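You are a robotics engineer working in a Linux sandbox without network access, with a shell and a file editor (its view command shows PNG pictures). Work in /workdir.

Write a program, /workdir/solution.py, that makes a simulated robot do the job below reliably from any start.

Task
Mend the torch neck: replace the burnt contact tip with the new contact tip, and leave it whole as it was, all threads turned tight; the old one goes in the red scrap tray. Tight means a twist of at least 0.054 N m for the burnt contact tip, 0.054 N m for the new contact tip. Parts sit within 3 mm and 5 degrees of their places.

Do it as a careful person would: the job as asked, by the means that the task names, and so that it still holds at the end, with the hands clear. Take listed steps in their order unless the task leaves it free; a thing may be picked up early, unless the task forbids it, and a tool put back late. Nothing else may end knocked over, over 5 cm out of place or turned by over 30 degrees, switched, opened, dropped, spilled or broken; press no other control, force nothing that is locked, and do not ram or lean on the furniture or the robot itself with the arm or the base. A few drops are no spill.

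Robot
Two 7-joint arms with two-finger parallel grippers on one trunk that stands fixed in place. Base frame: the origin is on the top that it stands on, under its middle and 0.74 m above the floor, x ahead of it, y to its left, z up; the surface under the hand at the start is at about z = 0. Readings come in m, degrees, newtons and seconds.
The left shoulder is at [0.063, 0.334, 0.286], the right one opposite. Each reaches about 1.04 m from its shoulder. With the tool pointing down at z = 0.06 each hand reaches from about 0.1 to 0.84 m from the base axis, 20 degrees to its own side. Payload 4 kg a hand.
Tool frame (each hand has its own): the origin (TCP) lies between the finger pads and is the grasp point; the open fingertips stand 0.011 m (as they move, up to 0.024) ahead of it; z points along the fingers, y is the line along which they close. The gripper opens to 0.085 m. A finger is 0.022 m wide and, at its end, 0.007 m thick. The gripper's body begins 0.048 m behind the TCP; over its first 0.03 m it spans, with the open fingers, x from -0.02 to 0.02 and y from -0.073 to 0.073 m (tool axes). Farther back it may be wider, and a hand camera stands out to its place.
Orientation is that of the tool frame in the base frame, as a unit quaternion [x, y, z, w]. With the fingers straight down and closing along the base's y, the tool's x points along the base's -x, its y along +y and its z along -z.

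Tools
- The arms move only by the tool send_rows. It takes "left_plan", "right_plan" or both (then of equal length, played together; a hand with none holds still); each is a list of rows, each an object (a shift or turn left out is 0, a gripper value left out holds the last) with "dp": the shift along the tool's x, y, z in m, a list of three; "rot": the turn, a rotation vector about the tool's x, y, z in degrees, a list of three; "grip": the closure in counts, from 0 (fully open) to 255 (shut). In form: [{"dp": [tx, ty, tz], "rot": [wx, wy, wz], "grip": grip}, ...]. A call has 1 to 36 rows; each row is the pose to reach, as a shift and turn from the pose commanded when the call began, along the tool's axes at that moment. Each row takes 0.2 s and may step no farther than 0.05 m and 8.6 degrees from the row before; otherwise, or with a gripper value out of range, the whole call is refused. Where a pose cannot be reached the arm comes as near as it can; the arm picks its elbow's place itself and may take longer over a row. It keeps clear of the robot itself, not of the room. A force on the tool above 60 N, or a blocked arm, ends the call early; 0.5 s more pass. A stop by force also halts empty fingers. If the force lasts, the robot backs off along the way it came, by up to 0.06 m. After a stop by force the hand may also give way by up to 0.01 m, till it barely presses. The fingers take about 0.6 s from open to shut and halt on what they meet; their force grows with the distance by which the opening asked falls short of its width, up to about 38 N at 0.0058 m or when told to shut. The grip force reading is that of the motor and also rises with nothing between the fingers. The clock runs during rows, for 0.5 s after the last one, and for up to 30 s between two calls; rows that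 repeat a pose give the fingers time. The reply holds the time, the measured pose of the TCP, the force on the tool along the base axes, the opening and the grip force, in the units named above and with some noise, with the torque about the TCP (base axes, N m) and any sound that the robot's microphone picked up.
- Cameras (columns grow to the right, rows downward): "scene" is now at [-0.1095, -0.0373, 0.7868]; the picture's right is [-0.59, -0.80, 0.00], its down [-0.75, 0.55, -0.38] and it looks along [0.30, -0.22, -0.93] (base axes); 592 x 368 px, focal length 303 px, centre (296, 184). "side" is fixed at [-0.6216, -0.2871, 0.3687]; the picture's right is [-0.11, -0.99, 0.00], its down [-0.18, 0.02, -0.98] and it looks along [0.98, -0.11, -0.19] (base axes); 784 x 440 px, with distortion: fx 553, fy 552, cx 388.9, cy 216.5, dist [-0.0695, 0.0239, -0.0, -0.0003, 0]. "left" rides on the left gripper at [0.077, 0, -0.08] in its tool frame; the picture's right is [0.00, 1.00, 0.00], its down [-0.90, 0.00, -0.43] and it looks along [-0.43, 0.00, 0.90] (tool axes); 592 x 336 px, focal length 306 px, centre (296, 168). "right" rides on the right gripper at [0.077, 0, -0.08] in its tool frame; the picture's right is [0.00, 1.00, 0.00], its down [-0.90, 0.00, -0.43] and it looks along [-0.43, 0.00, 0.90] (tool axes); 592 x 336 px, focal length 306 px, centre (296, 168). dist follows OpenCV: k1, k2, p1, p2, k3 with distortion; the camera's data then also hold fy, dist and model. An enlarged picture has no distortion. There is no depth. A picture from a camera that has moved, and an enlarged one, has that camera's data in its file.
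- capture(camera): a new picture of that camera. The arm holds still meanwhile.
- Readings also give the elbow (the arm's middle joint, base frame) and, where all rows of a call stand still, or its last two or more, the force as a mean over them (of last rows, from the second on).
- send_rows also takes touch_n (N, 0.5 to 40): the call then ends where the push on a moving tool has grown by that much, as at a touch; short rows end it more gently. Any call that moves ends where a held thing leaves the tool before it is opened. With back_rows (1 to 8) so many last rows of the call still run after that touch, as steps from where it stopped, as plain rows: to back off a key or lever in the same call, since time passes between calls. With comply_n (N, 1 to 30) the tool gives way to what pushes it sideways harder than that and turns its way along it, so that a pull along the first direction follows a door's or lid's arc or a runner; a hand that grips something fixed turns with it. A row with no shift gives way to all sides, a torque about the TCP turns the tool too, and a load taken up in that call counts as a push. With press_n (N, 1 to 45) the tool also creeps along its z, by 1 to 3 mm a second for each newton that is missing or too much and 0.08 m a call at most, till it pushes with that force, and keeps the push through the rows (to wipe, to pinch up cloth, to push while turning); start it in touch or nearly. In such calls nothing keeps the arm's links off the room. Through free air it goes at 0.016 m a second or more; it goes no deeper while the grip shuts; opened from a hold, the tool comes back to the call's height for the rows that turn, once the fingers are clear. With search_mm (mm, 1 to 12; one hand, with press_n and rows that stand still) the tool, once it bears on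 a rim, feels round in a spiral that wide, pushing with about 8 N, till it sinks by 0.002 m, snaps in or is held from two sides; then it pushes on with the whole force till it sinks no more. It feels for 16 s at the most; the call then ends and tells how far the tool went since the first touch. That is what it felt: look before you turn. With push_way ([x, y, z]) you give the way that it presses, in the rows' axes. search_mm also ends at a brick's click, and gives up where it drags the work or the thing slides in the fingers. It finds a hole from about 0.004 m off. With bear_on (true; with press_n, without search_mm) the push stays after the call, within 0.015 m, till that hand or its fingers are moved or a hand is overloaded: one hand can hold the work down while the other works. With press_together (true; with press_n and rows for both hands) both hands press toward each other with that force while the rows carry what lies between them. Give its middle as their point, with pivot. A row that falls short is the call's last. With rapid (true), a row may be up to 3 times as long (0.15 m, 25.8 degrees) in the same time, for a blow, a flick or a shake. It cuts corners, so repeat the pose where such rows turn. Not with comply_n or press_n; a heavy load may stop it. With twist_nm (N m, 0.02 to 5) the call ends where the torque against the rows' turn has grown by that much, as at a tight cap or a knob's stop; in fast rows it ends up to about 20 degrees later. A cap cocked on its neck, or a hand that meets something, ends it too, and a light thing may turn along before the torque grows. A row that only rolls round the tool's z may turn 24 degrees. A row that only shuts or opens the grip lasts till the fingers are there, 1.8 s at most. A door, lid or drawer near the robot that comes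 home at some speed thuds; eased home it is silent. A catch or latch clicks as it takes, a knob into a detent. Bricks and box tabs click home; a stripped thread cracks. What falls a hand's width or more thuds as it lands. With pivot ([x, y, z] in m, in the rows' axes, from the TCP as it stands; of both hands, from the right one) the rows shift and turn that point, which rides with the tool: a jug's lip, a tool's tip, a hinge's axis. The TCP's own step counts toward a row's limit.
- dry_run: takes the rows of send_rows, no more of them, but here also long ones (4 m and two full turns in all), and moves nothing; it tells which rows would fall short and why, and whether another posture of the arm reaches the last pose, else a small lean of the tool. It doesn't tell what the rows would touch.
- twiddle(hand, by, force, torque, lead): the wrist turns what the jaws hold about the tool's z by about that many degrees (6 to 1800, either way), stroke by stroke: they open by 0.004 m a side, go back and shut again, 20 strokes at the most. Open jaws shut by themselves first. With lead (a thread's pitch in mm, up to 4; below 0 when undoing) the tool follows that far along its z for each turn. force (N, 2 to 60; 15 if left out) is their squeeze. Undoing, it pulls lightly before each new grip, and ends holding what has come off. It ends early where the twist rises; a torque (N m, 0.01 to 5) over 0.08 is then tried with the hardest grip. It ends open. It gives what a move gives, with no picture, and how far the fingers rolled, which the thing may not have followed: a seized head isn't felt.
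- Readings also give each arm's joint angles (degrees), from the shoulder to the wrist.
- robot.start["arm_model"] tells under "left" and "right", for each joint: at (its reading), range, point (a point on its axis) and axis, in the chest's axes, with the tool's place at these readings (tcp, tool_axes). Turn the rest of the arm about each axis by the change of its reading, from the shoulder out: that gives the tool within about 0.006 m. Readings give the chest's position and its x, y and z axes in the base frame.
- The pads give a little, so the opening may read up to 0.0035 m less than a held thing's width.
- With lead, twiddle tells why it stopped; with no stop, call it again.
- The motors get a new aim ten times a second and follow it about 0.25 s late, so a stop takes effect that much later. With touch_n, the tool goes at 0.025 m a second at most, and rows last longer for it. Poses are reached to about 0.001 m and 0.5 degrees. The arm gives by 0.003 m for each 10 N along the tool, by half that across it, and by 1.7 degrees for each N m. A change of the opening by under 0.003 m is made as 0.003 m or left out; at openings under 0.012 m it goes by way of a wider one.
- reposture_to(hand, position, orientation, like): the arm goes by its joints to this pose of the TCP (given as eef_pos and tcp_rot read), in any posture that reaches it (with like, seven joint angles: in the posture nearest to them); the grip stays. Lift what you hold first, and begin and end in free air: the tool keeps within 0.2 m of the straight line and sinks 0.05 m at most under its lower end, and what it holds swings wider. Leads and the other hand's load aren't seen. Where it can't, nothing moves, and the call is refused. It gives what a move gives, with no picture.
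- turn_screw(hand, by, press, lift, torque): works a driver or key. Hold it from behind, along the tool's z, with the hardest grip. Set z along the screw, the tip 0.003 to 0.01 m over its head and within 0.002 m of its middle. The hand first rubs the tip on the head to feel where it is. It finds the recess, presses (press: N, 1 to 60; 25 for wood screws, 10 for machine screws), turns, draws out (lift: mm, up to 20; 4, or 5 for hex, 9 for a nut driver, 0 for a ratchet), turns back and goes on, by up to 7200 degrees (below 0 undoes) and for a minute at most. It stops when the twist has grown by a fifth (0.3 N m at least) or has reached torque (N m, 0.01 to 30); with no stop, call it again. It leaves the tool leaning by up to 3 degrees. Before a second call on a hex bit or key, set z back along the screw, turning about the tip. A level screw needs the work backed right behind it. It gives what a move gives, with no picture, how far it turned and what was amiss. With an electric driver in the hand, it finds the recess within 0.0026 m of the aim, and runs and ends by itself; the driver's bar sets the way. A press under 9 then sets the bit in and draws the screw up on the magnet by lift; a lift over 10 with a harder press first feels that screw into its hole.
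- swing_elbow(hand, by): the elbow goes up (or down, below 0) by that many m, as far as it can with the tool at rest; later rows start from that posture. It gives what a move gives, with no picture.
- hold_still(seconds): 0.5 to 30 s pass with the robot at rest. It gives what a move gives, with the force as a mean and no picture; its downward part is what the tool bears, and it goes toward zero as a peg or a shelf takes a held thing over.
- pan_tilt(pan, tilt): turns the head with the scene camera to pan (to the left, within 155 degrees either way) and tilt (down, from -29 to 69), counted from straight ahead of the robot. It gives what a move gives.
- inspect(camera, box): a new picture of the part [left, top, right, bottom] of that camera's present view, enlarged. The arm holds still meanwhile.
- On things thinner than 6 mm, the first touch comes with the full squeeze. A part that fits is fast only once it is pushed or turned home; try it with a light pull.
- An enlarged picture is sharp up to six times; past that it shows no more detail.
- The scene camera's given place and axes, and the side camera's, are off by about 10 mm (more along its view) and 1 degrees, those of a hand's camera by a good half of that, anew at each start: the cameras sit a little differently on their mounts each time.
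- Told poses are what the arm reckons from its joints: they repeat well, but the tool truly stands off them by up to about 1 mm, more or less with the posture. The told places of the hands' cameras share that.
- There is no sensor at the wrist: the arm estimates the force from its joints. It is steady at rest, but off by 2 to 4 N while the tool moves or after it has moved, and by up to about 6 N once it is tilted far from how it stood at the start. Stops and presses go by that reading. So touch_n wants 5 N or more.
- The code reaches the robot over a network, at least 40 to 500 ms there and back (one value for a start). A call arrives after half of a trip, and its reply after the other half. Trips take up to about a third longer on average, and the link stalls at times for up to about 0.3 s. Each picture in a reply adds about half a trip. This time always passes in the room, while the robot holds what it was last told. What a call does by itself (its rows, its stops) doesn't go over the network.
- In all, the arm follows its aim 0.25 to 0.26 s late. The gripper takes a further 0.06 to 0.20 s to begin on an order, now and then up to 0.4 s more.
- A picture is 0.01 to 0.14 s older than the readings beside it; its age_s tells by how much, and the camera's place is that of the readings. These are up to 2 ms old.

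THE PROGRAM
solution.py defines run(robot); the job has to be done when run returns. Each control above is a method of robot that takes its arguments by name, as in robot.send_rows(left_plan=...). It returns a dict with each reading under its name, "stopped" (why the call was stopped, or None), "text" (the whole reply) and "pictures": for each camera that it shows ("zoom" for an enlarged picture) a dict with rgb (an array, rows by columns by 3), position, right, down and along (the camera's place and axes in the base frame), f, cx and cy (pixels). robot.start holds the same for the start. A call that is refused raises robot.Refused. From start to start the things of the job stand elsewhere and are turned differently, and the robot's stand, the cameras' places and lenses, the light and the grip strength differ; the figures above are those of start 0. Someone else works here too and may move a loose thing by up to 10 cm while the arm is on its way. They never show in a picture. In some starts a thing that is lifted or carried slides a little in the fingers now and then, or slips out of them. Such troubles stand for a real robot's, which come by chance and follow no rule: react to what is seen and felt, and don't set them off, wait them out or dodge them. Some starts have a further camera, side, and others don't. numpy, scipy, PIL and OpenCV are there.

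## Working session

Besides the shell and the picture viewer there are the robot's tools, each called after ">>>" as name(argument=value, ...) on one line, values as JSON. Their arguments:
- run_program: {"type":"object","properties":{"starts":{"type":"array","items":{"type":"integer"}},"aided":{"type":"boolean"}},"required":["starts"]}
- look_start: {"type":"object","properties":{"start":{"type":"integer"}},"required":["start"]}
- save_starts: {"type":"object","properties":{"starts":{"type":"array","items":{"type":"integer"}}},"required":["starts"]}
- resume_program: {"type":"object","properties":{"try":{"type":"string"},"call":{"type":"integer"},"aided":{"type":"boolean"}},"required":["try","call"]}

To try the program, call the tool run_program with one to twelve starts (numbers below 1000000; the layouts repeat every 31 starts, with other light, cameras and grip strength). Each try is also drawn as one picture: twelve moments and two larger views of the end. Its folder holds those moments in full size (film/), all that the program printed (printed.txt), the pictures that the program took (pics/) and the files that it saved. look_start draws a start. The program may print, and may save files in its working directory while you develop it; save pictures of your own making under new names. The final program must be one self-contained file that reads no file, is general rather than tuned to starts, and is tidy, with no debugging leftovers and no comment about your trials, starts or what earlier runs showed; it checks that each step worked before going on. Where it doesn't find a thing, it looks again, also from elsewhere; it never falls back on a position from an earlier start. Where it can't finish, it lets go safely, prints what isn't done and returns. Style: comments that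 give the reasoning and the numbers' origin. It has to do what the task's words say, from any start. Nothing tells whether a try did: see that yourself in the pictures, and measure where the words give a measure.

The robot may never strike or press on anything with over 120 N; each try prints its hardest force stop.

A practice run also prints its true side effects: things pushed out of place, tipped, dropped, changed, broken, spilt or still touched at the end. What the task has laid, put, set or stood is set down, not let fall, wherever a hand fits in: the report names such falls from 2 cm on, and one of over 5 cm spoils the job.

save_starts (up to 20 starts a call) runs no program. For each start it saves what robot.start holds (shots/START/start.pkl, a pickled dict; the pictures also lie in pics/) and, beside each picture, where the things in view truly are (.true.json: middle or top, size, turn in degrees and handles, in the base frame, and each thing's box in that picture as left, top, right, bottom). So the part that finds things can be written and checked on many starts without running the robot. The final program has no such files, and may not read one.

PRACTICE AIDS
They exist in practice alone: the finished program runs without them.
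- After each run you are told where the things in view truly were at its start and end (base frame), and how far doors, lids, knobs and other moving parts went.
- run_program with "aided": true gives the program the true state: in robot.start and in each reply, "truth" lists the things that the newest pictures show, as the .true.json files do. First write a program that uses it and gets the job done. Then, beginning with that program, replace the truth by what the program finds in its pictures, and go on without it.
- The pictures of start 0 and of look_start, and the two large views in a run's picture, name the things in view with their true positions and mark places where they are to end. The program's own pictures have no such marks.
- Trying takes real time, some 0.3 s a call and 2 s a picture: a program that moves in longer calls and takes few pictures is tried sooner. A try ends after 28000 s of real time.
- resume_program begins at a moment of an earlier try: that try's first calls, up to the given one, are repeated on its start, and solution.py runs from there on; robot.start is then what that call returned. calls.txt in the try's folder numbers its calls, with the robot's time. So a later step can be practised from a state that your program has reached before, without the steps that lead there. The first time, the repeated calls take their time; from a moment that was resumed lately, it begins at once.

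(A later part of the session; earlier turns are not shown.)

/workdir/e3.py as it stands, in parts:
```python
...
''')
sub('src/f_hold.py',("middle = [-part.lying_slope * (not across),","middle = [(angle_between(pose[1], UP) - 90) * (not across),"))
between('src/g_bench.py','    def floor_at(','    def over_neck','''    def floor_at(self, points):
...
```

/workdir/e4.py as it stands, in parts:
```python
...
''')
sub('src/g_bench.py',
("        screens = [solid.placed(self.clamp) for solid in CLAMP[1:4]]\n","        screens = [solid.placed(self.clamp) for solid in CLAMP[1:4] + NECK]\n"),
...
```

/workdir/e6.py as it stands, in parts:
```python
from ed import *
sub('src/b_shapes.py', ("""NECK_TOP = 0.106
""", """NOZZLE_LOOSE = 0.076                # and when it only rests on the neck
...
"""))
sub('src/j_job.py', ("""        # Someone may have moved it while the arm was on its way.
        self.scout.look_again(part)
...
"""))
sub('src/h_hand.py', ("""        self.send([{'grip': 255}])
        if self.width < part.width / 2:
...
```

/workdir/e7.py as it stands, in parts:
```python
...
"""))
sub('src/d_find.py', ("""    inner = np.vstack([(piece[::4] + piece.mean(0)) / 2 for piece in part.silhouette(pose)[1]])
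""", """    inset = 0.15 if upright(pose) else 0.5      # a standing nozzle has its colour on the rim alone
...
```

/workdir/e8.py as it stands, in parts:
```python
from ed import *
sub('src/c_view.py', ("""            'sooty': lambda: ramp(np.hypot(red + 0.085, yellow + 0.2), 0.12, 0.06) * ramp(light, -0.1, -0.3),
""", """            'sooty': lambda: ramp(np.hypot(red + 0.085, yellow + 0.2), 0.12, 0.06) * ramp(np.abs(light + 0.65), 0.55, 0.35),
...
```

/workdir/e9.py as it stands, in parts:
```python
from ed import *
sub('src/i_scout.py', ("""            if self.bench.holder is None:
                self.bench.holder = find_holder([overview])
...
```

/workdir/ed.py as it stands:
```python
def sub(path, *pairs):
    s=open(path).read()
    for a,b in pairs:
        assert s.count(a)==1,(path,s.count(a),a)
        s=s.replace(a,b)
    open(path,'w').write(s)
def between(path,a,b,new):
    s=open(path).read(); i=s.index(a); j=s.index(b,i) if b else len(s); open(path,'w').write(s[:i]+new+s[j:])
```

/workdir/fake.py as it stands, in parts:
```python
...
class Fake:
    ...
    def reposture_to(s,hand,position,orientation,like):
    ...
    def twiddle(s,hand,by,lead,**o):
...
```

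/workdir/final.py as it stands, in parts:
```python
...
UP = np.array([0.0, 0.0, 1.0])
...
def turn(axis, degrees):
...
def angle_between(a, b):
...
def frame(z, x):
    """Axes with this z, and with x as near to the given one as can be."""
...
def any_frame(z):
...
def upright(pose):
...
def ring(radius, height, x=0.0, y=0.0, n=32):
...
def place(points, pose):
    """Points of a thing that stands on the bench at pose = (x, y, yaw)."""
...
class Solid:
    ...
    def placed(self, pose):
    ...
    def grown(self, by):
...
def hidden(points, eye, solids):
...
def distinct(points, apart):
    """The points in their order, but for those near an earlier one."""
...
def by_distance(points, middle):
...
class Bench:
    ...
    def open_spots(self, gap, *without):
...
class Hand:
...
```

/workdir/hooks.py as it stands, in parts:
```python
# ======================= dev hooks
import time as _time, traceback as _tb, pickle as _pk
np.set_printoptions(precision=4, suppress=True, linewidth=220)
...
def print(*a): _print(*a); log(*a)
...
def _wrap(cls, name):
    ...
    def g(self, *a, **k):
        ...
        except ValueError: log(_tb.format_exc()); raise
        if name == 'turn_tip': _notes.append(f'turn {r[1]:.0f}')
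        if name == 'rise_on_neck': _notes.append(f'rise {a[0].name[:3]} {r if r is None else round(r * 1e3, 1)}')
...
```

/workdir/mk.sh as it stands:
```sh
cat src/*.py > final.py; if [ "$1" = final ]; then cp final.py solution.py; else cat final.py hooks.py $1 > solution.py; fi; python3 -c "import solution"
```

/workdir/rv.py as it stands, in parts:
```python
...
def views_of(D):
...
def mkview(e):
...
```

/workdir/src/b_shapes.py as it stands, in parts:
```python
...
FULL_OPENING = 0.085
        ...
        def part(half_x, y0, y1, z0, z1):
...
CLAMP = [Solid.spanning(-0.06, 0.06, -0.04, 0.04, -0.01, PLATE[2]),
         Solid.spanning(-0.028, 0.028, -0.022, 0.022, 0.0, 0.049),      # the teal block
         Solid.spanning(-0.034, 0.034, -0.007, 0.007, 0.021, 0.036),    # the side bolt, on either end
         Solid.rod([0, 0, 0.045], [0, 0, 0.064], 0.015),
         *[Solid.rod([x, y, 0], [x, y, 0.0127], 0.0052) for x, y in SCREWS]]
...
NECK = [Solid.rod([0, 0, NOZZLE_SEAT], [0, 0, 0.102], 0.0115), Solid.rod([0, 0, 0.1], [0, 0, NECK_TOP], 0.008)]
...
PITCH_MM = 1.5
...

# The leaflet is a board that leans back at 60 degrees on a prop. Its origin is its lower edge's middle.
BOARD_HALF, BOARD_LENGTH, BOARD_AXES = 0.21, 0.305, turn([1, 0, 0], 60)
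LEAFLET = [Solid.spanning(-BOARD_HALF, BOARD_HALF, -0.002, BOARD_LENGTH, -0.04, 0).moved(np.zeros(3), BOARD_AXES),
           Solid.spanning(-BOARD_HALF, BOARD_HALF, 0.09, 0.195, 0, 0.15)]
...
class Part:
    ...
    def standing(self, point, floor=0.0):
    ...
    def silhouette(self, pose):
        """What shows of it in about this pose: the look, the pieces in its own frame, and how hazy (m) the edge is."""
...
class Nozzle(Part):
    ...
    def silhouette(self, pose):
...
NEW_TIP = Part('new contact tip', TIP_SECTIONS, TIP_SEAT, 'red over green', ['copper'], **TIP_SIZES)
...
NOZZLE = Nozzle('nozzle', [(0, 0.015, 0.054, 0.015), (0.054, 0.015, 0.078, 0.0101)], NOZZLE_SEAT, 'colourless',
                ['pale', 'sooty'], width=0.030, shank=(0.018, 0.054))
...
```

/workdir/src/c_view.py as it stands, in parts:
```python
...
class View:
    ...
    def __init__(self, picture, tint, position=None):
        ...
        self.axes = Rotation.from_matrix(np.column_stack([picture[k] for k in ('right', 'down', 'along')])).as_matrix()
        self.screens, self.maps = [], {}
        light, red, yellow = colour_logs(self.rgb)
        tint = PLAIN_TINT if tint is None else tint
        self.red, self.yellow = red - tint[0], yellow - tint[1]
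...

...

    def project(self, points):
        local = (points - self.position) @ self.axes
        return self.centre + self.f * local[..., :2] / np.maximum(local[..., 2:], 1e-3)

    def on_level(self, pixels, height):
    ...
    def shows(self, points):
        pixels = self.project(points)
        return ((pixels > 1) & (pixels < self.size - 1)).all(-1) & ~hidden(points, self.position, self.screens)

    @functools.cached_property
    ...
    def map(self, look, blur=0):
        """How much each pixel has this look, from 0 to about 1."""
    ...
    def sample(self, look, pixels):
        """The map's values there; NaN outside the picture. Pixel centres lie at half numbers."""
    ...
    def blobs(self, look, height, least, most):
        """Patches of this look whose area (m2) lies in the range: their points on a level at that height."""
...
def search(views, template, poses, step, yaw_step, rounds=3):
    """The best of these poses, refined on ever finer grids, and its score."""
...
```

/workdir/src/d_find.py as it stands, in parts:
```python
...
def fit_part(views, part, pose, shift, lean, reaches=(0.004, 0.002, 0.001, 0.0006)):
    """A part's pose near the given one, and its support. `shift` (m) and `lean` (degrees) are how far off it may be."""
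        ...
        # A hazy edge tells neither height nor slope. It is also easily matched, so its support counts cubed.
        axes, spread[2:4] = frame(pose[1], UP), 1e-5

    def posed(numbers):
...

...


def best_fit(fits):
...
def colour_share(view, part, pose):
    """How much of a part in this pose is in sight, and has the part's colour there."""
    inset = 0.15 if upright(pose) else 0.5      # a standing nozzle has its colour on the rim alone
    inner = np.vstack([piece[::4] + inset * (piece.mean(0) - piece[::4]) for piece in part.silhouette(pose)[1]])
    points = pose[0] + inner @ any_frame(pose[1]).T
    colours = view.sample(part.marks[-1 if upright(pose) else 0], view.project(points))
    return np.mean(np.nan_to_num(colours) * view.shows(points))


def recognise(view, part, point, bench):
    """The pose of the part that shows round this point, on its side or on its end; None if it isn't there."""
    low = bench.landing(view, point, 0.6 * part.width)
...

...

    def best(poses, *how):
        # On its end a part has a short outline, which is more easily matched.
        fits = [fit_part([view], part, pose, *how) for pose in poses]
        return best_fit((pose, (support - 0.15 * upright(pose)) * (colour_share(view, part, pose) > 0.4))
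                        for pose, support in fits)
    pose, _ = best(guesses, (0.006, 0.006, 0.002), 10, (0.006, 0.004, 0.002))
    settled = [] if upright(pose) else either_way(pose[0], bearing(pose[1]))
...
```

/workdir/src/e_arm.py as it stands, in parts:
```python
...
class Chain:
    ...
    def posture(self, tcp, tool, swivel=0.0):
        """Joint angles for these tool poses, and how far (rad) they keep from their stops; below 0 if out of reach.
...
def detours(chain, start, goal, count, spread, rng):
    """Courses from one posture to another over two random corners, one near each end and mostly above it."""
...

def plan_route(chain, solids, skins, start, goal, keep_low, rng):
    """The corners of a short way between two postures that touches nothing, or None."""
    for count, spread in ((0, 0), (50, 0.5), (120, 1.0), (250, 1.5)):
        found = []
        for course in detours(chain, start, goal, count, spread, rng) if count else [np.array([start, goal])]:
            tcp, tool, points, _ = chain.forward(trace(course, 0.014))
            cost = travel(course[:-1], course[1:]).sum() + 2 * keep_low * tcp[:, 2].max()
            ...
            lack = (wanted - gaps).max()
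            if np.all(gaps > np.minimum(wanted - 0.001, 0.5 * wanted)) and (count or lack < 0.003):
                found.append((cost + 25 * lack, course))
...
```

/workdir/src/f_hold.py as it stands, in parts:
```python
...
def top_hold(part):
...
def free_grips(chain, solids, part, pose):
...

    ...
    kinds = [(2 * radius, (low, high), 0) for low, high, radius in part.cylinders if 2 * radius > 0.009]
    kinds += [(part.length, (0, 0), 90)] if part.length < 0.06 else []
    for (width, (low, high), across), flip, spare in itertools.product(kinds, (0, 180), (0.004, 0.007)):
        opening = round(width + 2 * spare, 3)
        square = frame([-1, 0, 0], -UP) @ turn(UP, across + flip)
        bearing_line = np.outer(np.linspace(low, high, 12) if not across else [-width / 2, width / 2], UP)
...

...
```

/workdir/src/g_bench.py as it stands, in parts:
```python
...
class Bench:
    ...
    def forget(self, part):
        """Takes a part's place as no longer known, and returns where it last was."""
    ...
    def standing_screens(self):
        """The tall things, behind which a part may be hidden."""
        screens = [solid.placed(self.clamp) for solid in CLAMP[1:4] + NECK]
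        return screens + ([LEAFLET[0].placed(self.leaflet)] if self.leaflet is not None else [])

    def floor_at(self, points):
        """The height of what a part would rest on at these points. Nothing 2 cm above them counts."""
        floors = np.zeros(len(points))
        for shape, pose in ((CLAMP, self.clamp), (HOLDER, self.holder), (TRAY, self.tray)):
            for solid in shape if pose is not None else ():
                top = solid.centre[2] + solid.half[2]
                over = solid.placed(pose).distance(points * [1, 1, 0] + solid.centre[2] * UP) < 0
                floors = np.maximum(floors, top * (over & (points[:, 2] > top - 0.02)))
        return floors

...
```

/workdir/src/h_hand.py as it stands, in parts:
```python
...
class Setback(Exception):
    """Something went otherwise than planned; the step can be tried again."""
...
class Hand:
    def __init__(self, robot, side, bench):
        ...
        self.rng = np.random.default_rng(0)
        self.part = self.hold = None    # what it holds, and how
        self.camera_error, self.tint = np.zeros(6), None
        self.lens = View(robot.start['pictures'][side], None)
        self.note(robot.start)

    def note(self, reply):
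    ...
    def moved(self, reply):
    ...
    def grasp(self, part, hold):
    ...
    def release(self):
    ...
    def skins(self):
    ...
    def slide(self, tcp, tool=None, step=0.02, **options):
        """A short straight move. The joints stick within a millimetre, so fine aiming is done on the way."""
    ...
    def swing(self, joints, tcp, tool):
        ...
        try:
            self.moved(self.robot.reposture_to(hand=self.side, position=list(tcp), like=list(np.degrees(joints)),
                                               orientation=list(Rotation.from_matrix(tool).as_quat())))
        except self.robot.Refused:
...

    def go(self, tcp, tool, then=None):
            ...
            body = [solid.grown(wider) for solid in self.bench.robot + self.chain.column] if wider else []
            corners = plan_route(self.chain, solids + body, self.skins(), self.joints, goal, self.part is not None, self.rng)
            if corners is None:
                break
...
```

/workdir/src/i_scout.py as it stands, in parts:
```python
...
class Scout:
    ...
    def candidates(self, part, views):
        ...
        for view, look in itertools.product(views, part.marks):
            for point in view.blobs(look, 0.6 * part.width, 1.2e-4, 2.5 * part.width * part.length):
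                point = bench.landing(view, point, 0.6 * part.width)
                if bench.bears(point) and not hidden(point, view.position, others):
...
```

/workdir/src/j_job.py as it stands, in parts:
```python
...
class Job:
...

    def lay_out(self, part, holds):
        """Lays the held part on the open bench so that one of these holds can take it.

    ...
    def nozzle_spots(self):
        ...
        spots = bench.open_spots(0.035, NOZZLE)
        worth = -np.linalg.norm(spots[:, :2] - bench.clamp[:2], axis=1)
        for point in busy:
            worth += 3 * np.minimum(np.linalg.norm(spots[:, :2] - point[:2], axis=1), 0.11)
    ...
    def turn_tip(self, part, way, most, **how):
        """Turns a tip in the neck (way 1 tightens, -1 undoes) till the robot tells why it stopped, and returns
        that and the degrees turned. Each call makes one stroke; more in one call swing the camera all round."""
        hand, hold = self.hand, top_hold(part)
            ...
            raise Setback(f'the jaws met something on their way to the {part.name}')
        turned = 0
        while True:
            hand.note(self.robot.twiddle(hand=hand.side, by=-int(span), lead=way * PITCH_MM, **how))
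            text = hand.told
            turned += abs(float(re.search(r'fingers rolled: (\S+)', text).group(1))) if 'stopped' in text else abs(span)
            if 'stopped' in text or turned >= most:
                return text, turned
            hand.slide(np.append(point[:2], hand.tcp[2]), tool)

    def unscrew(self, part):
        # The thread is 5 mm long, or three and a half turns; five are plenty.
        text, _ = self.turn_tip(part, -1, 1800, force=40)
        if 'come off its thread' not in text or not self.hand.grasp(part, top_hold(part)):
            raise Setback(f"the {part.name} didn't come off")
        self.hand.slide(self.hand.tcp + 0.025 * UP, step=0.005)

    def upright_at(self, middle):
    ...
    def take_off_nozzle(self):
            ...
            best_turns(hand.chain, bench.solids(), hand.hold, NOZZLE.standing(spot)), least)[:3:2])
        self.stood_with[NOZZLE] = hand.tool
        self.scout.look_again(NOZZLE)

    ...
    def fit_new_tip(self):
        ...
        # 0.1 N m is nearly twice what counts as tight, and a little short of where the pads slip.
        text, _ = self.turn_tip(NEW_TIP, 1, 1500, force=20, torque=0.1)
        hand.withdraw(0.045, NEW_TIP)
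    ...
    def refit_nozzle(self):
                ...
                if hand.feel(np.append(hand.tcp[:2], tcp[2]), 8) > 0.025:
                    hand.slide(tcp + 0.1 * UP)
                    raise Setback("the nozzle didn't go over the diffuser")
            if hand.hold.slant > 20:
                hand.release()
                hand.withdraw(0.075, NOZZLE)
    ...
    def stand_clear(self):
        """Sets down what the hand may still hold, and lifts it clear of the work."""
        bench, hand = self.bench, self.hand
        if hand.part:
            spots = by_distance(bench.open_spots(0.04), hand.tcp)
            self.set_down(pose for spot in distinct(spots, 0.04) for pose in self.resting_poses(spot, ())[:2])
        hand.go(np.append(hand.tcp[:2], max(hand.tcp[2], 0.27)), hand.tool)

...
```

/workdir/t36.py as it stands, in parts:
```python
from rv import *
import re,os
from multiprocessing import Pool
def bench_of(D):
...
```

```bash
cd /workdir && cat f0.txt f1.txt | sort -n | awk '{print $1,$5,$13,$14}' | tr '\n' ';'; echo; grep -h "^truly\|torch nozzle" /dev/null; for f in runs/03*/log.txt runs/04*/log.txt; do awk -v f=$f '/> take_off_nozzle/{on=1} /> set_down/{if(on==1)on=2} on==2&&/repos/{match($0,/\[ *-?[0-9.]+ +-?[0-9.]+ +[0-9.]+ *\] \[/); s=substr($0,RSTART+1,RLENGTH-4); split(s,a," "); if(a[3]>m)m=a[3]; x=a[1];y=a[2]} /> is_bare/{if(on==2){printf "%s:%.2f@%.2f,%.2f ", substr(f,15,3), m,x,y; exit}}' $f; done
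```

```text
0 0 @0.23,-0.28 bur0;1 0 @0.14,-0.04 bur0;2 0 @0.08,-0.08 bur0;3 0 @0.12,-0.07 bur0;4 0 @0.19,-0.23 bur0;5 0 @0.15,-0.07 bur0;6 0 @0.19,-0.23 bur0;7 0 @0.14,-0.18 bur0;8 0 @0.08,-0.08 bur0;9 0 @0.08,-0.08 bur0;10 0 @0.05,-0.10 bur0;11 0 @0.19,-0.23 bur0;12 0 @0.19,-0.23 bur0;13 0 @0.21,-0.21 bur0;14 1 @0.23,-0.31 bur0;15 1 @0.24,0.10 bur0;16 4 @0.12,-0.02 bur0;17 3 @0.21,-0.32 bur0;18 0 @0.19,-0.23 bur0;19 1 @0.08,-0.08 bur0;20 0 @0.09,-0.08 bur0;21 0 @0.08,-0.08 bur0;22 0 @0.20,-0.25 bur0;23 0 @0.22,-0.22 bur0;24 0 @0.17,-0.18 bur0;25 0 @0.19,-0.25 bur0;27 0 @0.01,-0.15 bur0;28 0 @0.01,-0.15 bur0;29 0 @0.14,-0.17 bur0;30 0 @0.16,-0.05 bur0;
74/:0.21@0.19,-0.23 75/:0.23@0.09,-0.06 79/:0.31@0.23,-0.31 80/:0.21@0.19,-0.24 81/:0.22@0.07,-0.08 104:0.21@0.19,-0.23 105:0.21@0.19,-0.23 106:0.23@0.20,-0.21 108:0.28@0.22,-0.30 109:0.22@0.13,-0.03 110:0.28@0.22,-0.31 111:0.22@0.19,-0.24 112:0.22@0.08,-0.08 113:0.22@0.07,-0.08 114:0.22@0.07,-0.08 116:0.28@0.22,-0.23 117:0.22@0.17,-0.19 118:0.21@0.19,-0.26 119:0.21@0.19,-0.24 120:0.21@0.01,-0.16 121:0.23@0.01,-0.15 122:0.21@0.08,-0.09 123:0.21@0.17,-0.05 131:0.26@0.13,-0.18 136:0.21@0.19,-0.24 138:0.23@0.23,-0.33 139:0.28@0.21,-0.30 142:0.21@0.19,-0.24 147:0.24@0.23,-0.23 149:0.24@0.19,-0.25 150:0.21@0.19,-0.23 151:0.21@0.01,-0.16 152:0.22@0.01,-0.15 153:0.23@0.07,-0.09 154:0.21@0.16,-0.05 157:0.23@0.12,-0.18 159:0.25@0.19,-0.26 160:0.24@0.14,-0.07 162:0.23@0.13,-0.18 163:0.23@0.07,-0.08 164:0.23@0.07,-0.08 170:0.32@0.26,0.09 171:0.23@0.23,-0.23 173:0.22@0.19,-0.24 174:0.22@0.07,-0.08 175:0.21@0.08,-0.08 
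```

```bash
cd /workdir && awk '{t=$2; if (t-p>16) print $0, t-p; p=t}' runs/047_start172/calls.txt | head -30; grep "^<" runs/047_start172/log.txt | awk '{s[$2]+=$3; n[$2]++} END{for(k in s) print k,s[k],n[k]}'
```

```text
151 262.9 s hold_still 21.4
191 358.5 s hold_still 31.3
193 390.9 s pan_tilt 31.3
196 423.4 s reposture_to 31.7
215 476.6 s hold_still 19.7
255 580.2 s hold_still 31.4
257 612.6 s pan_tilt 31.3
260 644.5 s reposture_to 31.3
279 700.0 s hold_still 20.8
326 804.8 s hold_still 31.3
327 836.1 s pan_tilt 31.3
330 869.4 s reposture_to 32.7
pick_up 2.3 1
go 1062 329
nozzle_spots 2.2 1
look_at 48.8 8
rise_on_neck 0.3 1
```

```bash
cd /workdir && awk '/\[13[0-9]\]/,/\[197\]/' runs/047_start172/log.txt | grep -v "fit " | cut -c1-140 | uniq -c | awk '!/< go/ || NR%4==0' | head -70
```

```text
      1   [131] inspect left
      1 > look_at
      1   [132] 208s repos 0  [ 0.1838 -0.1429  0.255 ] [  -7.1    6.8 -170.4] w 0.026 F [0.1, 0.5, -0.6] q [ 69  24   0  87 -10  65 105]
      1   [133] 211s repos 0  [0.0778 0.0824 0.2283] [  7.6  -7.9 122.3] w 0.026 F [-1.1, -1.8, 2.9] q [ 89   4  -6 120   8  65 139]
      1   [134] 213s repos 0  [0.1022 0.0757 0.1951] [ -0.1 -18.1  90.1] w 0.026 F [-0.9, -0.4, 2.0] q [ 98   4  -4 129  23  52 153]
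      1   [136] capture left
      1 > look_at
      1   [137] 220s repos 0  [0.1083 0.0738 0.2295] [  3.3 -12.7 168.2] w 0.026 F [-0.6, -0.7, 1.2] q [ 93   2   0 122  14  61  90]
      1   [138] 227s repos 0  [ 0.1415 -0.0455  0.2301] [-11.5 -12.5 -53.1] w 0.026 F [0.4, 2.4, 0.0] q [ 87   8   0 117  17  45 -45]
      1   [139] 229s repos 0  [ 0.1594 -0.1114  0.1372] [-12.4 -12.6 -60.1] w 0.026 F [0.2, 1.9, 2.1] q [ 86  24   1 115  23  29 -44]
      1   [141] capture left
      1   [143] inspect left
      1 > look_at
      1   [145] inspect left
      1 > look_at
      1   [146] 236s repos 0  [ 0.1593 -0.1121  0.1528] [-12.1 -12.7 -51.2] w 0.026 F [0.4, 0.4, 0.7] q [ 87  22   2 114  20  32 -49]
      1   [147] 238s repos 0  [ 0.0269 -0.1602  0.1957] [ -5.   -1.4 -34.8] w 0.026 F [0.7, -0.6, 1.0] q [ 94  27  -1  92   3  56 -62]
      1   [148] 240s repos 0  [-0.077  -0.0823  0.19  ] [ 12.6  12.7 -30.2] w 0.026 F [0.3, -2.2, -0.4] q [ 98  31  -1  90 -15  70 -62]
      1   [150] capture left
      1 > look_at
      1 < go 0.0 False
      1   [152] inspect left
      1 > look_at
      1   [154] inspect left
      1 > look_at
      1   [155] 269s repos 0  [ 0.0116 -0.0864  0.2906] [ 11.7  10.8 -51.3] w 0.026 F [-1.1, -1.4, -1.6] q [ 86  25  -4  80  -9  87 -37]
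      1   [156] 271s repos 0  [ 0.1695 -0.2458  0.2909] [ -5.7   9.4 -74. ] w 0.026 F [-0.6, 0.0, -1.5] q [72 37 -3 58 -9 82  0]
      1   [157] 274s repos 0  [ 0.2656 -0.3019  0.1195] [-17.9  -0.  -89.8] w 0.026 F [0.9, 1.7, 0.0] q [68 47 -2 74 -7 42 25]
      1   [159] capture left
      1 > look_at
      1   [160] 280s repos 0  [ 0.2822 -0.2117  0.147 ] [  -0.2   -0.2 -150. ] w 0.026 F [0.6, -0.1, 1.6] q [66 45 -2 69  2 66 81]
      1   [162] capture left
      1   [164] inspect left
      1 > look_at
      1   [165] 287s repos 0  [ 0.1651 -0.2732  0.1405] [-12.8  12.8 -90.1] w 0.026 F [1.3, 1.8, -1.0] q [ 73  44   1  76 -21  54  30]
      1   [167] capture left
      1   [169] inspect left
      1 > look_at
      1   [170] 294s repos 0  [ 0.171  -0.202   0.1692] [ -14.2   10.3 -100.1] w 0.026 F [0.6, 0.5, -1.3] q [ 71  32   1  92 -21  48  43]
      1   [171] 298s repos 0  [0.0852 0.0275 0.2685] [  8.3   5.6 167.8] w 0.026 F [-0.2, -1.4, 0.6] q [ 79   9  -2 105  -4  75 113]
      1   [172] 301s repos 0  [0.0608 0.107  0.1198] [ 12.8  12.8 150.2] w 0.026 F [-0.3, -1.6, 0.3] q [ 72  19  -5 130 -11  47 141]
      1   [174] capture left
      2 > look_at
      1   [175] 304s repos 0  [0.0703 0.135  0.1232] [ 11.1   9.4 148.9] w 0.026 F [-0.4, -1.0, 0.0] q [ 72  14  -5 135  -8  44 140]
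      1   [176] 306s repos 0  [0.136  0.1814 0.1341] [ 16.1   6.3 139.2] w 0.026 F [-3.3, -1.4, -0.6] q [ 63  13  -2 135   2  49 154]
      1   [177] 307s repos 0  [0.1608 0.1826 0.1204] [ 18.    0.4 120. ] w 0.026 F [-1.8, -1.3, 0.5] q [ 63  16  -5 136  11  46 164]
      1   [179] capture left
      1 > look_at
      1   [181] inspect left
      1   [183] inspect left
      1 > look_at
      1   [184] 318s repos 0  [0.0663 0.1546 0.1205] [ 15.    2.4 119. ] w 0.026 F [0.4, -1.2, 0.9] q [ 79  14  -7 136   0  44 154]
      1   [185] 322s repos 0  [-0.0345  0.1679  0.1198] [ 14.5   3.6 172.9] w 0.026 F [0.4, -1.2, 0.0] q [104  14  -4 137 -10  42  88]
      1   [186] 324s repos 0  [-0.0884  0.156   0.1216] [  12.6   12.8 -150. ] w 0.026 F [0.2, -0.4, -0.3] q [106  15  -3 137 -25  39  63]
      1   [188] capture left
      1   [190] inspect left
      1 > look_at
      1 < go 3.3 False
      2 < go 3.4 False
      1 > look_at
      1 Setback: didn't find the nozzle
      1 > back_off
      1   [192] 360s send_ 1  [-0.0883  0.1562  0.1216] [  12.6   12.9 -150.1] w 0.034 F [0.1, -0.4, -0.2] q [106  15  -3 137 -25  39  63]
      1 > take_off_nozzle
      1 > locate nozzle
      1 > look_at
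      1 < go 2.6 False
      1 < go 3.1 False
      1 > scene_views
      1   [194] capture scene
```

```bash
cd /workdir && cp -r src src_bak47 && cat > e10.py <<'EOF'
from ed import *
# --- views
sub('src/c_view.py', ("""        self.screens, self.maps = [], {}
""", """        self.screens, self.maps = [], {}
        self.needs_bench = False    # whether a point counts as shown only with the bench behind it
"""), ("""    def project(self, points):
""", """    def over_bench(self, more_screens=()):
        \"\"\"The same picture for a grey thing, which has no outline against the leaflet or the robot.\"\"\"
        other = copy.copy(self)
        other.screens, other.needs_bench = self.screens + list(more_screens), True
        vars(other).pop('open_sight', None)
        return other

    def project(self, points):
"""), ("""        return ((pixels > 1) & (pixels < self.size - 1)).all(-1) & ~hidden(points, self.position, self.screens)
""", """        ends = self.on_level(pixels, 0.0) if self.needs_bench else points
        return ((pixels > 1) & (pixels < self.size - 1)).all(-1) & ~hidden(ends, self.position, self.screens)
"""))
sub('src/d_find.py', ("""        axes, spread[2:4] = frame(pose[1], UP), 1e-5
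""", """        views, axes, spread[2:4] = [view.over_bench() for view in views], frame(pose[1], UP), 1e-5
"""), ("""    inner = np.vstack([piece[::4] + inset * (piece.mean(0) - piece[::4]) for piece in part.silhouette(pose)[1]])
    points = pose[0] + inner @ any_frame(pose[1]).T
    colours = view.sample(part.marks[-1 if upright(pose) else 0], view.project(points))
    return np.mean(np.nan_to_num(colours) * view.shows(points))
""", """    _, pieces, haze = part.silhouette(pose)
    inner = np.vstack([piece[::4] + inset * (piece.mean(0) - piece[::4]) for piece in pieces])
    points = pose[0] + inner @ any_frame(pose[1]).T
    colours = view.sample(part.marks[-1 if upright(pose) else 0], view.project(points))
    return np.mean(np.nan_to_num(colours) * (view.over_bench() if haze else view).shows(points))
"""))
sub('src/g_bench.py', ("""        screens = [solid.placed(self.clamp) for solid in CLAMP[1:4] + NECK]
        return screens + ([LEAFLET[0].placed(self.leaflet)] if self.leaflet is not None else [])
""", """        return [solid.placed(self.clamp) for solid in CLAMP[1:4] + NECK] + self.board()

    def board(self, margin=0.0):
        return [] if self.leaflet is None else [LEAFLET[0].grown(margin).placed(self.leaflet)]
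"""), ("""        floors = np.zeros(len(points))
""", """        floors = np.zeros(len(points))
        if self.leaflet is not None:
            # A part may lean on the lowest 5 cm of the board.
            across, back, _ = ((points - self.leaflet * [1, 1, 0]) @ turn(UP, self.leaflet[2])).T
            floors = np.clip(back * np.tan(np.radians(BOARD_SLOPE)), 0, 0.05) * (np.abs(across) < BOARD_HALF) * (back < 0.1)
"""))
sub('src/b_shapes.py', ("""# The leaflet is a board that leans back at 60 degrees on a prop. Its origin is its lower edge's middle.
BOARD_HALF, BOARD_LENGTH, BOARD_AXES = 0.21, 0.305, turn([1, 0, 0], 60)
""", """# The leaflet is a board that leans back on a prop. Its origin is its lower edge's middle.
BOARD_HALF, BOARD_LENGTH, BOARD_SLOPE = 0.21, 0.305, 60
BOARD_AXES = turn([1, 0, 0], BOARD_SLOPE)
"""))
sub('src/i_scout.py', ("""            for point in view.blobs(look, 0.6 * part.width, 1.2e-4, 2.5 * part.width * part.length):
""", """            if look == 'pale':
                view = view.over_bench(bench.board(0.008))
            for point in view.blobs(look, 0.6 * part.width, 1.2e-4, 2.5 * part.width * part.length):
"""))
# --- end faces of the nozzle
sub('src/f_hold.py', ("""    kinds += [(part.length, (0, 0), 90)] if part.length < 0.06 else []
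""", """    kinds.append((part.length, (0, 0), 90))
"""), ("""        opening = round(width + 2 * spare, 3)
""", """        opening = min(round(width + 2 * spare, 3), FULL_OPENING)
"""))
# --- routes
sub('src/e_arm.py', ('''def plan_route(chain, solids, skins, start, goal, keep_low, rng):
    """The corners of a short way between two postures that touches nothing, or None."""
    for count, spread in ((0, 0), (50, 0.5), (120, 1.0), (250, 1.5)):
        found = []
        for course in detours(chain, start, goal, count, spread, rng) if count else [np.array([start, goal])]:
''', '''def batches_of_courses(chain, trail, goal, rng):
    """Ever bolder courses from the trail's first posture. The last go back along it, to get out of a tight place."""
    yield [np.array([trail[0], goal])]
    for count, spread in ((50, 0.5), (120, 1.0), (250, 1.5)):
        yield detours(chain, trail[0], goal, count, spread, rng)
    yield [np.vstack([trail[:back], course]) for back in range(2, len(trail), 3)
           for course in detours(chain, trail[back], goal, 15, 1.0, rng)]


def plan_route(chain, solids, skins, trail, goal, keep_low, rng):
    """The corners of a short way to the goal that touches nothing, or None. The trail has the latest postures."""
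    for courses in batches_of_courses(chain, trail, goal, rng):
        found = []
        for course in courses:
'''), ("and (count or lack < 0.003):", "and (len(course) > 2 or lack < 0.003):"))
sub('src/h_hand.py', ("""        self.part = self.hold = None    # what it holds, and how
""", """        self.part = self.hold = None    # what it holds, and how
        self.trail = []                 # the postures that it came by, latest first
"""), ("""        try:
            self.moved(self.robot.reposture_to(""", """        self.trail = [self.joints] + self.trail[:15]
        try:
            self.moved(self.robot.reposture_to("""), ("""            corners = plan_route(self.chain, solids + body, self.skins(), self.joints, goal, self.part is not None, self.rng)
""", """            corners = plan_route(self.chain, solids + body, self.skins(), [self.joints] + self.trail, goal,
                                 self.part is not None, self.rng)
"""))
# --- job
sub('src/j_job.py', ("""        # The thread is 5 mm long, or three and a half turns; five are plenty.
        text, _ = self.turn_tip(part, -1, 1800, force=40)
        if 'come off its thread' not in text or not self.hand.grasp(part, top_hold(part)):
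            raise Setback(f"the {part.name} didn't come off")
        self.hand.slide(self.hand.tcp + 0.025 * UP, step=0.005)
""", """        \"\"\"The thread is 5 mm long, or three and a half turns. A light pull shows whether the tip is free.\"\"\"
        hand = self.hand
        self.turn_tip(part, -1, 1350, force=40)
        if not hand.grasp(part, top_hold(part)):
            self.bench.forget(part)
            raise Setback(f'missed the {part.name}')
        if hand.feel(hand.tcp + 0.012 * UP, 8) > 0.003:
            hand.release()
            raise Setback(f"the {part.name} didn't come off")
        hand.slide(hand.tcp + 0.013 * UP, step=0.005)
"""), ("""        self.stood_with[NOZZLE] = hand.tool
""", """        self.stood_with[NOZZLE], bench.parts[NOZZLE] = hand.tool, NOZZLE.standing(bench.parts[NOZZLE][0])
"""), ("""        worth = -np.linalg.norm(spots[:, :2] - bench.clamp[:2], axis=1)
""", """        worth = -np.linalg.norm(spots[:, :2] - bench.clamp[:2], axis=1) - 0.3 * hidden(spots, goal[0], bench.board())
"""), ('''till the robot tells why it stopped, and returns
        that and the degrees turned. Each call makes one stroke; more in one call swing the camera all round."""''',
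'''till the robot tells why it stopped, or by `most`
        degrees, and returns what it told. Each call spans little, or it would swing the camera all round."""'''),
("""        turned = 0
        while True:
            hand.note(self.robot.twiddle(hand=hand.side, by=-int(span), lead=way * PITCH_MM, **how))
            text = hand.told
            turned += abs(float(re.search(r'fingers rolled: (\\S+)', text).group(1))) if 'stopped' in text else abs(span)
            if 'stopped' in text or turned >= most:
                return text, turned
            hand.slide(np.append(point[:2], hand.tcp[2]), tool)
""", """        for turned in range(0, most, abs(span)):
            if turned:
                hand.slide(np.append(point[:2], hand.tcp[2]), tool)
            hand.note(self.robot.twiddle(hand=hand.side, by=-int(span), lead=way * PITCH_MM, **how))
            if 'stopped' in hand.told:
                break
        return hand.told
"""), ("text, _ = self.turn_tip(NEW_TIP, 1, 1500", "text = self.turn_tip(NEW_TIP, 1, 1500"))
sub('src/0_head.py', ("import re\n", ""))
sub('hooks.py', ("import time as _time,", "import re, time as _time,"), ("_notes.append(f'turn {r[1]:.0f}')", "_notes.append('turn ' + r.split('stopped:')[-1].strip()[:22] if 'stopped' in r else 'turn NOSTOP')"))
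EOF
python3 e10.py && sh mk.sh && cat > t48.py <<'EOF'
from rv import *
from t36 import bench_of
# recognition of a lying nozzle in recorded views: candidates from overviews, poses from close-ups
def one(D):
    b=bench_of(D); sc=Scout.__new__(Scout); sc.bench=b; out=[]; hit=tot=false=0
    for e in views_of(D):
        T=e['truth'].get('torch nozzle')
        if not T or T['tilt']<30 or not 0<T['centre'][2]<.04 or e['width']<.02: continue
        v=mkview(e); c=np.array(T['centre'])
        if (c-v.position)@v.axes[:,2]<.05 or not v.shows(c+ring(.025,0,n=8)).all() or hidden(c,v.position,b.standing_screens()): continue
        if v.f<400:
            d=[np.linalg.norm((p-c)[:2]) for p in sc.candidates(NOZZLE,[v])]; tot+=1; hit+=min(d+[1])<.03; false+=sum(x>.045 for x in d)
            if 'lean' not in sys.argv or min(d+[1])>.03: continue
            point=sc.candidates(NOZZLE,[v])[np.argmin(d)]
        else: point=c+[.006,.006,0]
        v.screens+=b.standing_screens(); r=recognise(v,NOZZLE,point,b)
        out.append('-' if r is None else f'{1e3*np.linalg.norm(r[0]-c):.0f}/{abs(angle_between(r[1],UP)-T["tilt"]):.0f}')
    return f'{D[5:]} cand {hit}/{tot} false {false} | '+' '.join(out)
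from multiprocessing import Pool
Ds=['runs/047_start172'] if 'lean' in sys.argv else sorted(glob.glob('runs/04[46]_*'))
for r in Pool(2).map(one,Ds): print(r)
EOF
export OMP_NUM_THREADS=1 OPENBLAS_NUM_THREADS=1; python3 t48.py lean; python3 t48.py; mv src src_new; mv src_bak47 src; echo OLD; python3 t48.py; mv src src_bak47; mv src_new src
```

```text
047_start172 cand 15/16 false 87 | 3/58 5/60 3/5 2/3 - 4/5 - 2/1 3/4 - 1/0 6/10 - 4/5 2/5 3/62 4/63 -
044_start155 cand 10/10 false 48 | 1/0 1/0 2/0 2/0 1/0 0/0 1/0 2/0 3/0 2/0
044_start156 cand 8/9 false 68 | 1/0 3/0 6/0 6/0 1/0 1/0 1/0 2/0 2/0 2/0 - 1/0 1/0 2/0 0/0 1/0 1/0
044_start157 cand 0/0 false 0 | 
044_start159 cand 0/0 false 0 | 
044_start160 cand 0/0 false 0 | 
044_start161 cand 6/6 false 23 | - 0/0 1/0 -
046_start161 cand 2/2 false 11 | 6/0 2/0 1/0 2/0 1/0
046_start165 cand 4/4 false 21 | 0/0 2/0 0/0 1/0 - 1/0 1/0 2/0
046_start166 cand 1/8 false 25 | 6/1 7/1 7/1 1/0 - 22/36 -
046_start167 cand 2/2 false 11 | 2/0 1/0 1/0
046_start168 cand 0/0 false 0 | 
046_start169 cand 0/0 false 0 | 
OLD
044_start155 cand 10/10 false 46 | 1/0 1/0 2/0 2/0 1/0 0/0 1/0 2/0 3/0 2/0
044_start156 cand 8/9 false 60 | 1/0 3/0 2/0 1/0 1/0 1/0 1/0 2/0 2/0 2/0 - 1/0 1/0 2/0 0/0 1/0 1/0
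044_start157 cand 0/0 false 0 | 
044_start159 cand 0/0 false 0 | 
044_start160 cand 0/0 false 0 | 
044_start161 cand 6/6 false 23 | - 0/0 1/0 -
046_start161 cand 2/2 false 10 | 6/0 2/0 1/0 2/0 1/0
046_start165 cand 4/4 false 21 | 0/0 2/0 0/0 1/0 - 1/0 1/0 2/0
046_start166 cand 1/8 false 24 | 6/1 7/1 7/1 1/0 - 22/36 -
046_start167 cand 2/2 false 11 | 2/0 - 1/0
046_start168 cand 0/0 false 0 | 
046_start169 cand 0/0 false 0 | 
```

```bash
cd /workdir && cat > e11.py <<'EOF'
from ed import *
sub('src/d_find.py', ("""def recognise(view, part, point, bench):
""", """def merit(view, part, pose, support):
    \"\"\"How well a fitted pose explains the picture.\"\"\"
    if colour_share(view, part, pose) < 0.4:
        return 0.0
    if upright(pose):
        return support - 0.15   # on its end a part has a short outline, which is more easily matched
    if part is NOZZLE:
        # The soot on its mouth tells its ends apart.
        band = pose[0] + np.outer(np.linspace(0.034, 0.038, 4), pose[1]) + 0.01 * UP
        return support + 0.25 * np.nan_to_num(view.sample('sooty', view.project(band))).mean()
    return support


def recognise(view, part, point, bench):
"""), ("""        # On its end a part has a short outline, which is more easily matched.
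        fits = [fit_part([view], part, pose, *how) for pose in poses]
        return best_fit((pose, (support - 0.15 * upright(pose)) * (colour_share(view, part, pose) > 0.4))
                        for pose, support in fits)
""", """        fits = [fit_part([view], part, pose, *how) for pose in poses]
        return best_fit((pose, merit(view, part, pose, support)) for pose, support in fits)
"""))
EOF
python3 e11.py; export OMP_NUM_THREADS=1 OPENBLAS_NUM_THREADS=1; python3 t48.py lean; python3 t48.py | grep -v "0/0 false"; cat t37.py | head -40
```

```text
047_start172 cand 15/16 false 87 | 3/58 3/3 3/5 3/5 - 4/5 - 4/5 3/4 - 1/0 6/10 - 4/5 4/6 3/62 4/63 -
044_start155 cand 10/10 false 48 | 1/0 1/0 2/0 2/0 1/0 0/0 1/0 2/0 3/0 2/0
044_start156 cand 8/9 false 68 | 1/0 3/0 6/0 0/0 1/0 1/0 1/0 2/0 2/0 2/0 0/0 1/0 1/0 1/0 0/0 1/0 1/0
044_start161 cand 6/6 false 23 | 2/0 0/0 1/0 2/0
046_start161 cand 2/2 false 11 | 3/0 2/0 1/0 2/0 0/0
046_start165 cand 4/4 false 21 | 0/0 2/0 0/0 1/0 2/0 1/0 1/0 2/0
046_start166 cand 1/8 false 25 | 6/1 7/1 7/1 1/0 1/0 22/36 -
046_start167 cand 2/2 false 11 | 2/0 1/0 1/0
from rv import *
import re,os
from multiprocessing import Pool
from t36 import bench_of
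def share(view,part,pose):
    pts=np.vstack([(piece+piece.mean(0))/2 for piece in part.silhouette(pose)[1]])
    px=view.project(pose[0]+pts@any_frame(pose[1]).T)
    return np.nanmean(np.max([view.sample(l,px) for l in part.marks],axis=0))
NAMES={OLD_TIP:'burnt contact tip',NEW_TIP:'new contact tip',NOZZLE:'torch nozzle'}
def one(D):
    out=[]
    try: b=bench_of(D)
    except IndexError: return out
    V=views_of(D); L=open(D+'/log.txt').read().split('\n')
    # which part was being located at each call
    cur=None; what={}
    for l in L:
        m=re.match(r'> (\w+) ?(.*)',l)
        if m:
            if m.group(1)=='locate': cur=m.group(2)
            elif m.group(1) not in ('look_at','scene_views'): cur=None
        m=re.match(r'  \[(\d+)\] inspect left',l)
        if m and cur: what[int(m.group(1))]=cur
    for e in V:
        if e['n'] not in what: continue
        part=[p for p in NAMES if p.name==what[e['n']]][0]
        T=e['truth'].get(NAMES[part]); 
        v=mkview(e); v.screens+=b.standing_screens()
        c=np.array(T['centre']) if T else np.full(3,9.)
        near=np.linalg.norm(v.project(c)-v.size/2)<.6*part.length*v.scale(c) and c[2]>0
        p=v.on_level(v.size/2,.007)
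        t0=time.time(); pose=recognise(v,part,p,b)
        out.append((D[5:],e['n'],part.name[:3],bool(near),None if pose is None else round(1e3*np.linalg.norm(pose[0]-c)),None if pose is None else round(angle_between(pose[1],UP)),T and T['tilt'],round(time.time()-t0,1)))
    return out
if __name__=='__main__':
    Ds=[D for D in sorted(glob.glob('runs/042_*')+glob.glob('runs/03[01]_*')+glob.glob('runs/02[89]_*')) if os.path.exists(D+'/views.pkl')]
    with Pool(2) as P: R=sum(P.map(one,Ds,1),[])
    print('time',np.mean([r[7] for r in R]))
    for k in ('bur','new','noz'):
        good=[r for r in R if r[2]==k and r[4] is not None and r[4]<5 and abs(r[5]-r[6])<8]
```

```bash
cd /workdir && cat > e12.py <<'EOF'
from ed import *
sub('src/j_job.py', ("""                    hand.slide(tcp + 0.1 * UP)
                    raise Setback("the nozzle didn't go over the diffuser")
""", """                    hand.slide(tcp + 0.1 * UP)
                    self.put_aside()    # to take it with a fresh grip
                    raise Setback("the nozzle didn't go over the diffuser")
"""), ('''        """Sets down what the hand may still hold, and lifts it clear of the work."""
        bench, hand = self.bench, self.hand
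        if hand.part:
            spots = by_distance(bench.open_spots(0.04), hand.tcp)
            self.set_down(pose for spot in distinct(spots, 0.04) for pose in self.resting_poses(spot, ())[:2])
''', '''        """Sets down what the hand may still hold, and lifts it clear of the work."""
        hand = self.hand
        if hand.part:
            self.put_aside()
'''), ('''    def lay_out(self, part, holds):
''', '''    def put_aside(self):
        part, spots = self.hand.part, by_distance(self.bench.open_spots(0.04), self.hand.tcp)
        self.set_down(pose for spot in distinct(spots, 0.04) for pose in self.resting_poses(spot, ())[:2])
        self.bench.forget(part)

    def lay_out(self, part, holds):
'''))
EOF
python3 e12.py; cat > x5.py <<'EOF'

# ---- dev only: short strokes
_bt = Hand.begin_turn
def bt(self, hover, point, opening, spans, *without):
    return _bt(self, hover, point, opening, spans[2 + int(abs(sum(self.robot.start['pictures']['scene']['position'])) * 1e7) % 2:] if without else spans, *without)
Hand.begin_turn = bt
EOF
sh mk.sh x5.py; export OMP_NUM_THREADS=1 OPENBLAS_NUM_THREADS=1; (python3 fake.py even > f0.txt 2>&1 &  python3 fake.py odd > f1.txt 2>&1; wait); cat f0.txt f1.txt | sort -n | cut -c1-150
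```

```text
0 OK  15s gofail 0 legs 42 75s [-120, 120] 130 noz0 @0.23,-0.28 bur0 new90 @0.22,-0.20,h120,t-0 new54 noz0 
1 OK  9s gofail 0 legs 40 71s [-150, 150] 130 noz0 @0.14,-0.04 bur0 new98 @0.19,-0.14,h0,t10 new50 noz0 
2 OK  12s gofail 0 legs 47 112s [-120, 120] 130 noz0 @0.08,-0.08 bur0 new119 @0.14,-0.19,h30,t10 new54 noz0 
3 OK  14s gofail 0 legs 47 110s [-120, 120] 130 noz0 @0.12,-0.07 bur0 new90 @0.13,-0.18,h-45,t-0 new58 noz0 
4 OK  8s gofail 0 legs 41 64s [-150, 150] 130 noz0 @0.19,-0.23 bur0 new74 @0.19,-0.12,h15,t-0 new50 noz0 
5 OK  12s gofail 0 legs 43 65s [-120, 120] 130 noz0 @0.15,-0.07 bur0 new102 @0.14,-0.18,h-15,t10 new50 noz0 
6 OK  10s gofail 0 legs 38 73s [-150, 150] 130 noz0 @0.19,-0.23 bur0 new74 @0.18,-0.05,h0,t-0 new50 noz0 
7 OK  15s gofail 0 legs 43 69s [-120, 120] 130 noz0 @0.14,-0.18 bur0 new109 @0.24,-0.32,h105,t10 new50 noz0 
8 OK  15s gofail 0 legs 44 87s [-120, 120] 130 noz0 @0.08,-0.08 bur0 new105 @0.16,-0.20,h75,t-0 new50 noz0 
9 OK  13s gofail 0 legs 42 83s [-120, 120] 130 noz0 @0.08,-0.08 bur0 new98 @0.14,-0.18,h0,t10 new50 noz0 
10 OK  13s gofail 0 legs 37 73s [-150, 150] 130 noz0 @0.05,-0.10 bur0 new93 @0.21,0.02,h-15,t-0 new50 noz0 
11 OK  5s gofail 0 legs 32 33s [-150, 150] 130 noz0 @0.19,-0.23 bur0 new62 noz0 
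12 OK  12s gofail 0 legs 51 62s [-150, 150] 130 noz0 @0.19,-0.23 bur0 new111 @0.17,-0.05,h30,t-0 new50 noz0 
13 OK  11s gofail 0 legs 42 58s [-120, 120] 130 noz0 @0.21,-0.21 bur0 new99 @0.09,-0.07,h-30,t20 new50 noz0 
14 OK  35s gofail 4 legs 46 84s [-120, 120] 130 noz0 @0.23,-0.31 bur0 new90 @-0.09,-0.15,h15,t10 new54 noz0 
15 OK  37s gofail 4 legs 46 119s [-120, 120] 130 noz0 @0.24,0.10 bur0 new90 @-0.10,-0.14,h15,t10 new54 noz0 
16 OK  20s gofail 2 legs 42 91s [-120, 120] 130 noz0 @0.12,-0.02 bur0 new98 @0.11,-0.13,h-15,t-0 new54 noz0 
17 OK  17s gofail 0 legs 43 60s [-120, 120] 130 noz0 @0.21,-0.32 bur0 new73 @0.13,-0.19,h-15,t-0 new54 noz0 
18 OK  11s gofail 0 legs 39 70s [-150, 150] 130 noz0 @0.19,-0.23 bur0 new91 @0.16,-0.03,h-15,t-0 new50 noz0 
19 OK  16s gofail 1 legs 44 78s [-120, 120] 130 noz0 @0.08,-0.08 bur0 new104 @0.18,-0.20,h90,t-0 new54 noz0 
20 OK  14s gofail 0 legs 42 59s [-120, 120] 130 noz0 @0.09,-0.08 bur0 new100 @0.14,-0.15,h-30,t-0 new50 noz0 
21 OK  15s gofail 0 legs 47 93s [-120, 120] 130 noz0 @0.08,-0.08 bur0 new113 @0.14,-0.19,h30,t-0 new54 noz0 
22 OK  15s gofail 0 legs 45 76s [-120, 120] 130 noz0 @0.20,-0.25 bur0 new90 @0.16,-0.08,h-15,t-0 new50 noz0 
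23 OK  12s gofail 0 legs 40 62s [-120, 120] 130 noz0 @0.22,-0.22 bur0 new90 @0.10,-0.11,h-15,t-0 new54 noz0 
24 OK  13s gofail 0 legs 45 72s [-150, 150] 130 noz0 @0.17,-0.18 bur0 new93 @0.19,-0.07,h-0,t-0 new50 noz0 
25 OK  14s gofail 0 legs 49 67s [-150, 150] 130 noz0 @0.19,-0.25 bur0 new90 @0.19,-0.13,h-0,t-0 new50 noz0 
27 OK  11s gofail 0 legs 43 56s [-150, 150] 130 noz0 @0.01,-0.15 bur0 new85 @0.17,-0.00,h30,t-0 new50 noz0 
28 OK  7s gofail 0 legs 39 53s [-120, 120] 130 noz0 @0.01,-0.15 bur0 new50 noz0 
29 OK  13s gofail 0 legs 51 78s [-120, 120] 130 noz0 @0.14,-0.17 bur0 new90 @0.23,-0.31,h120,t10 new58 noz0 
30 OK  8s gofail 0 legs 44 77s [-150, 150] 130 noz0 @0.16,-0.05 bur0 new98 @0.19,-0.16,h0,t10 new50 noz0 
```

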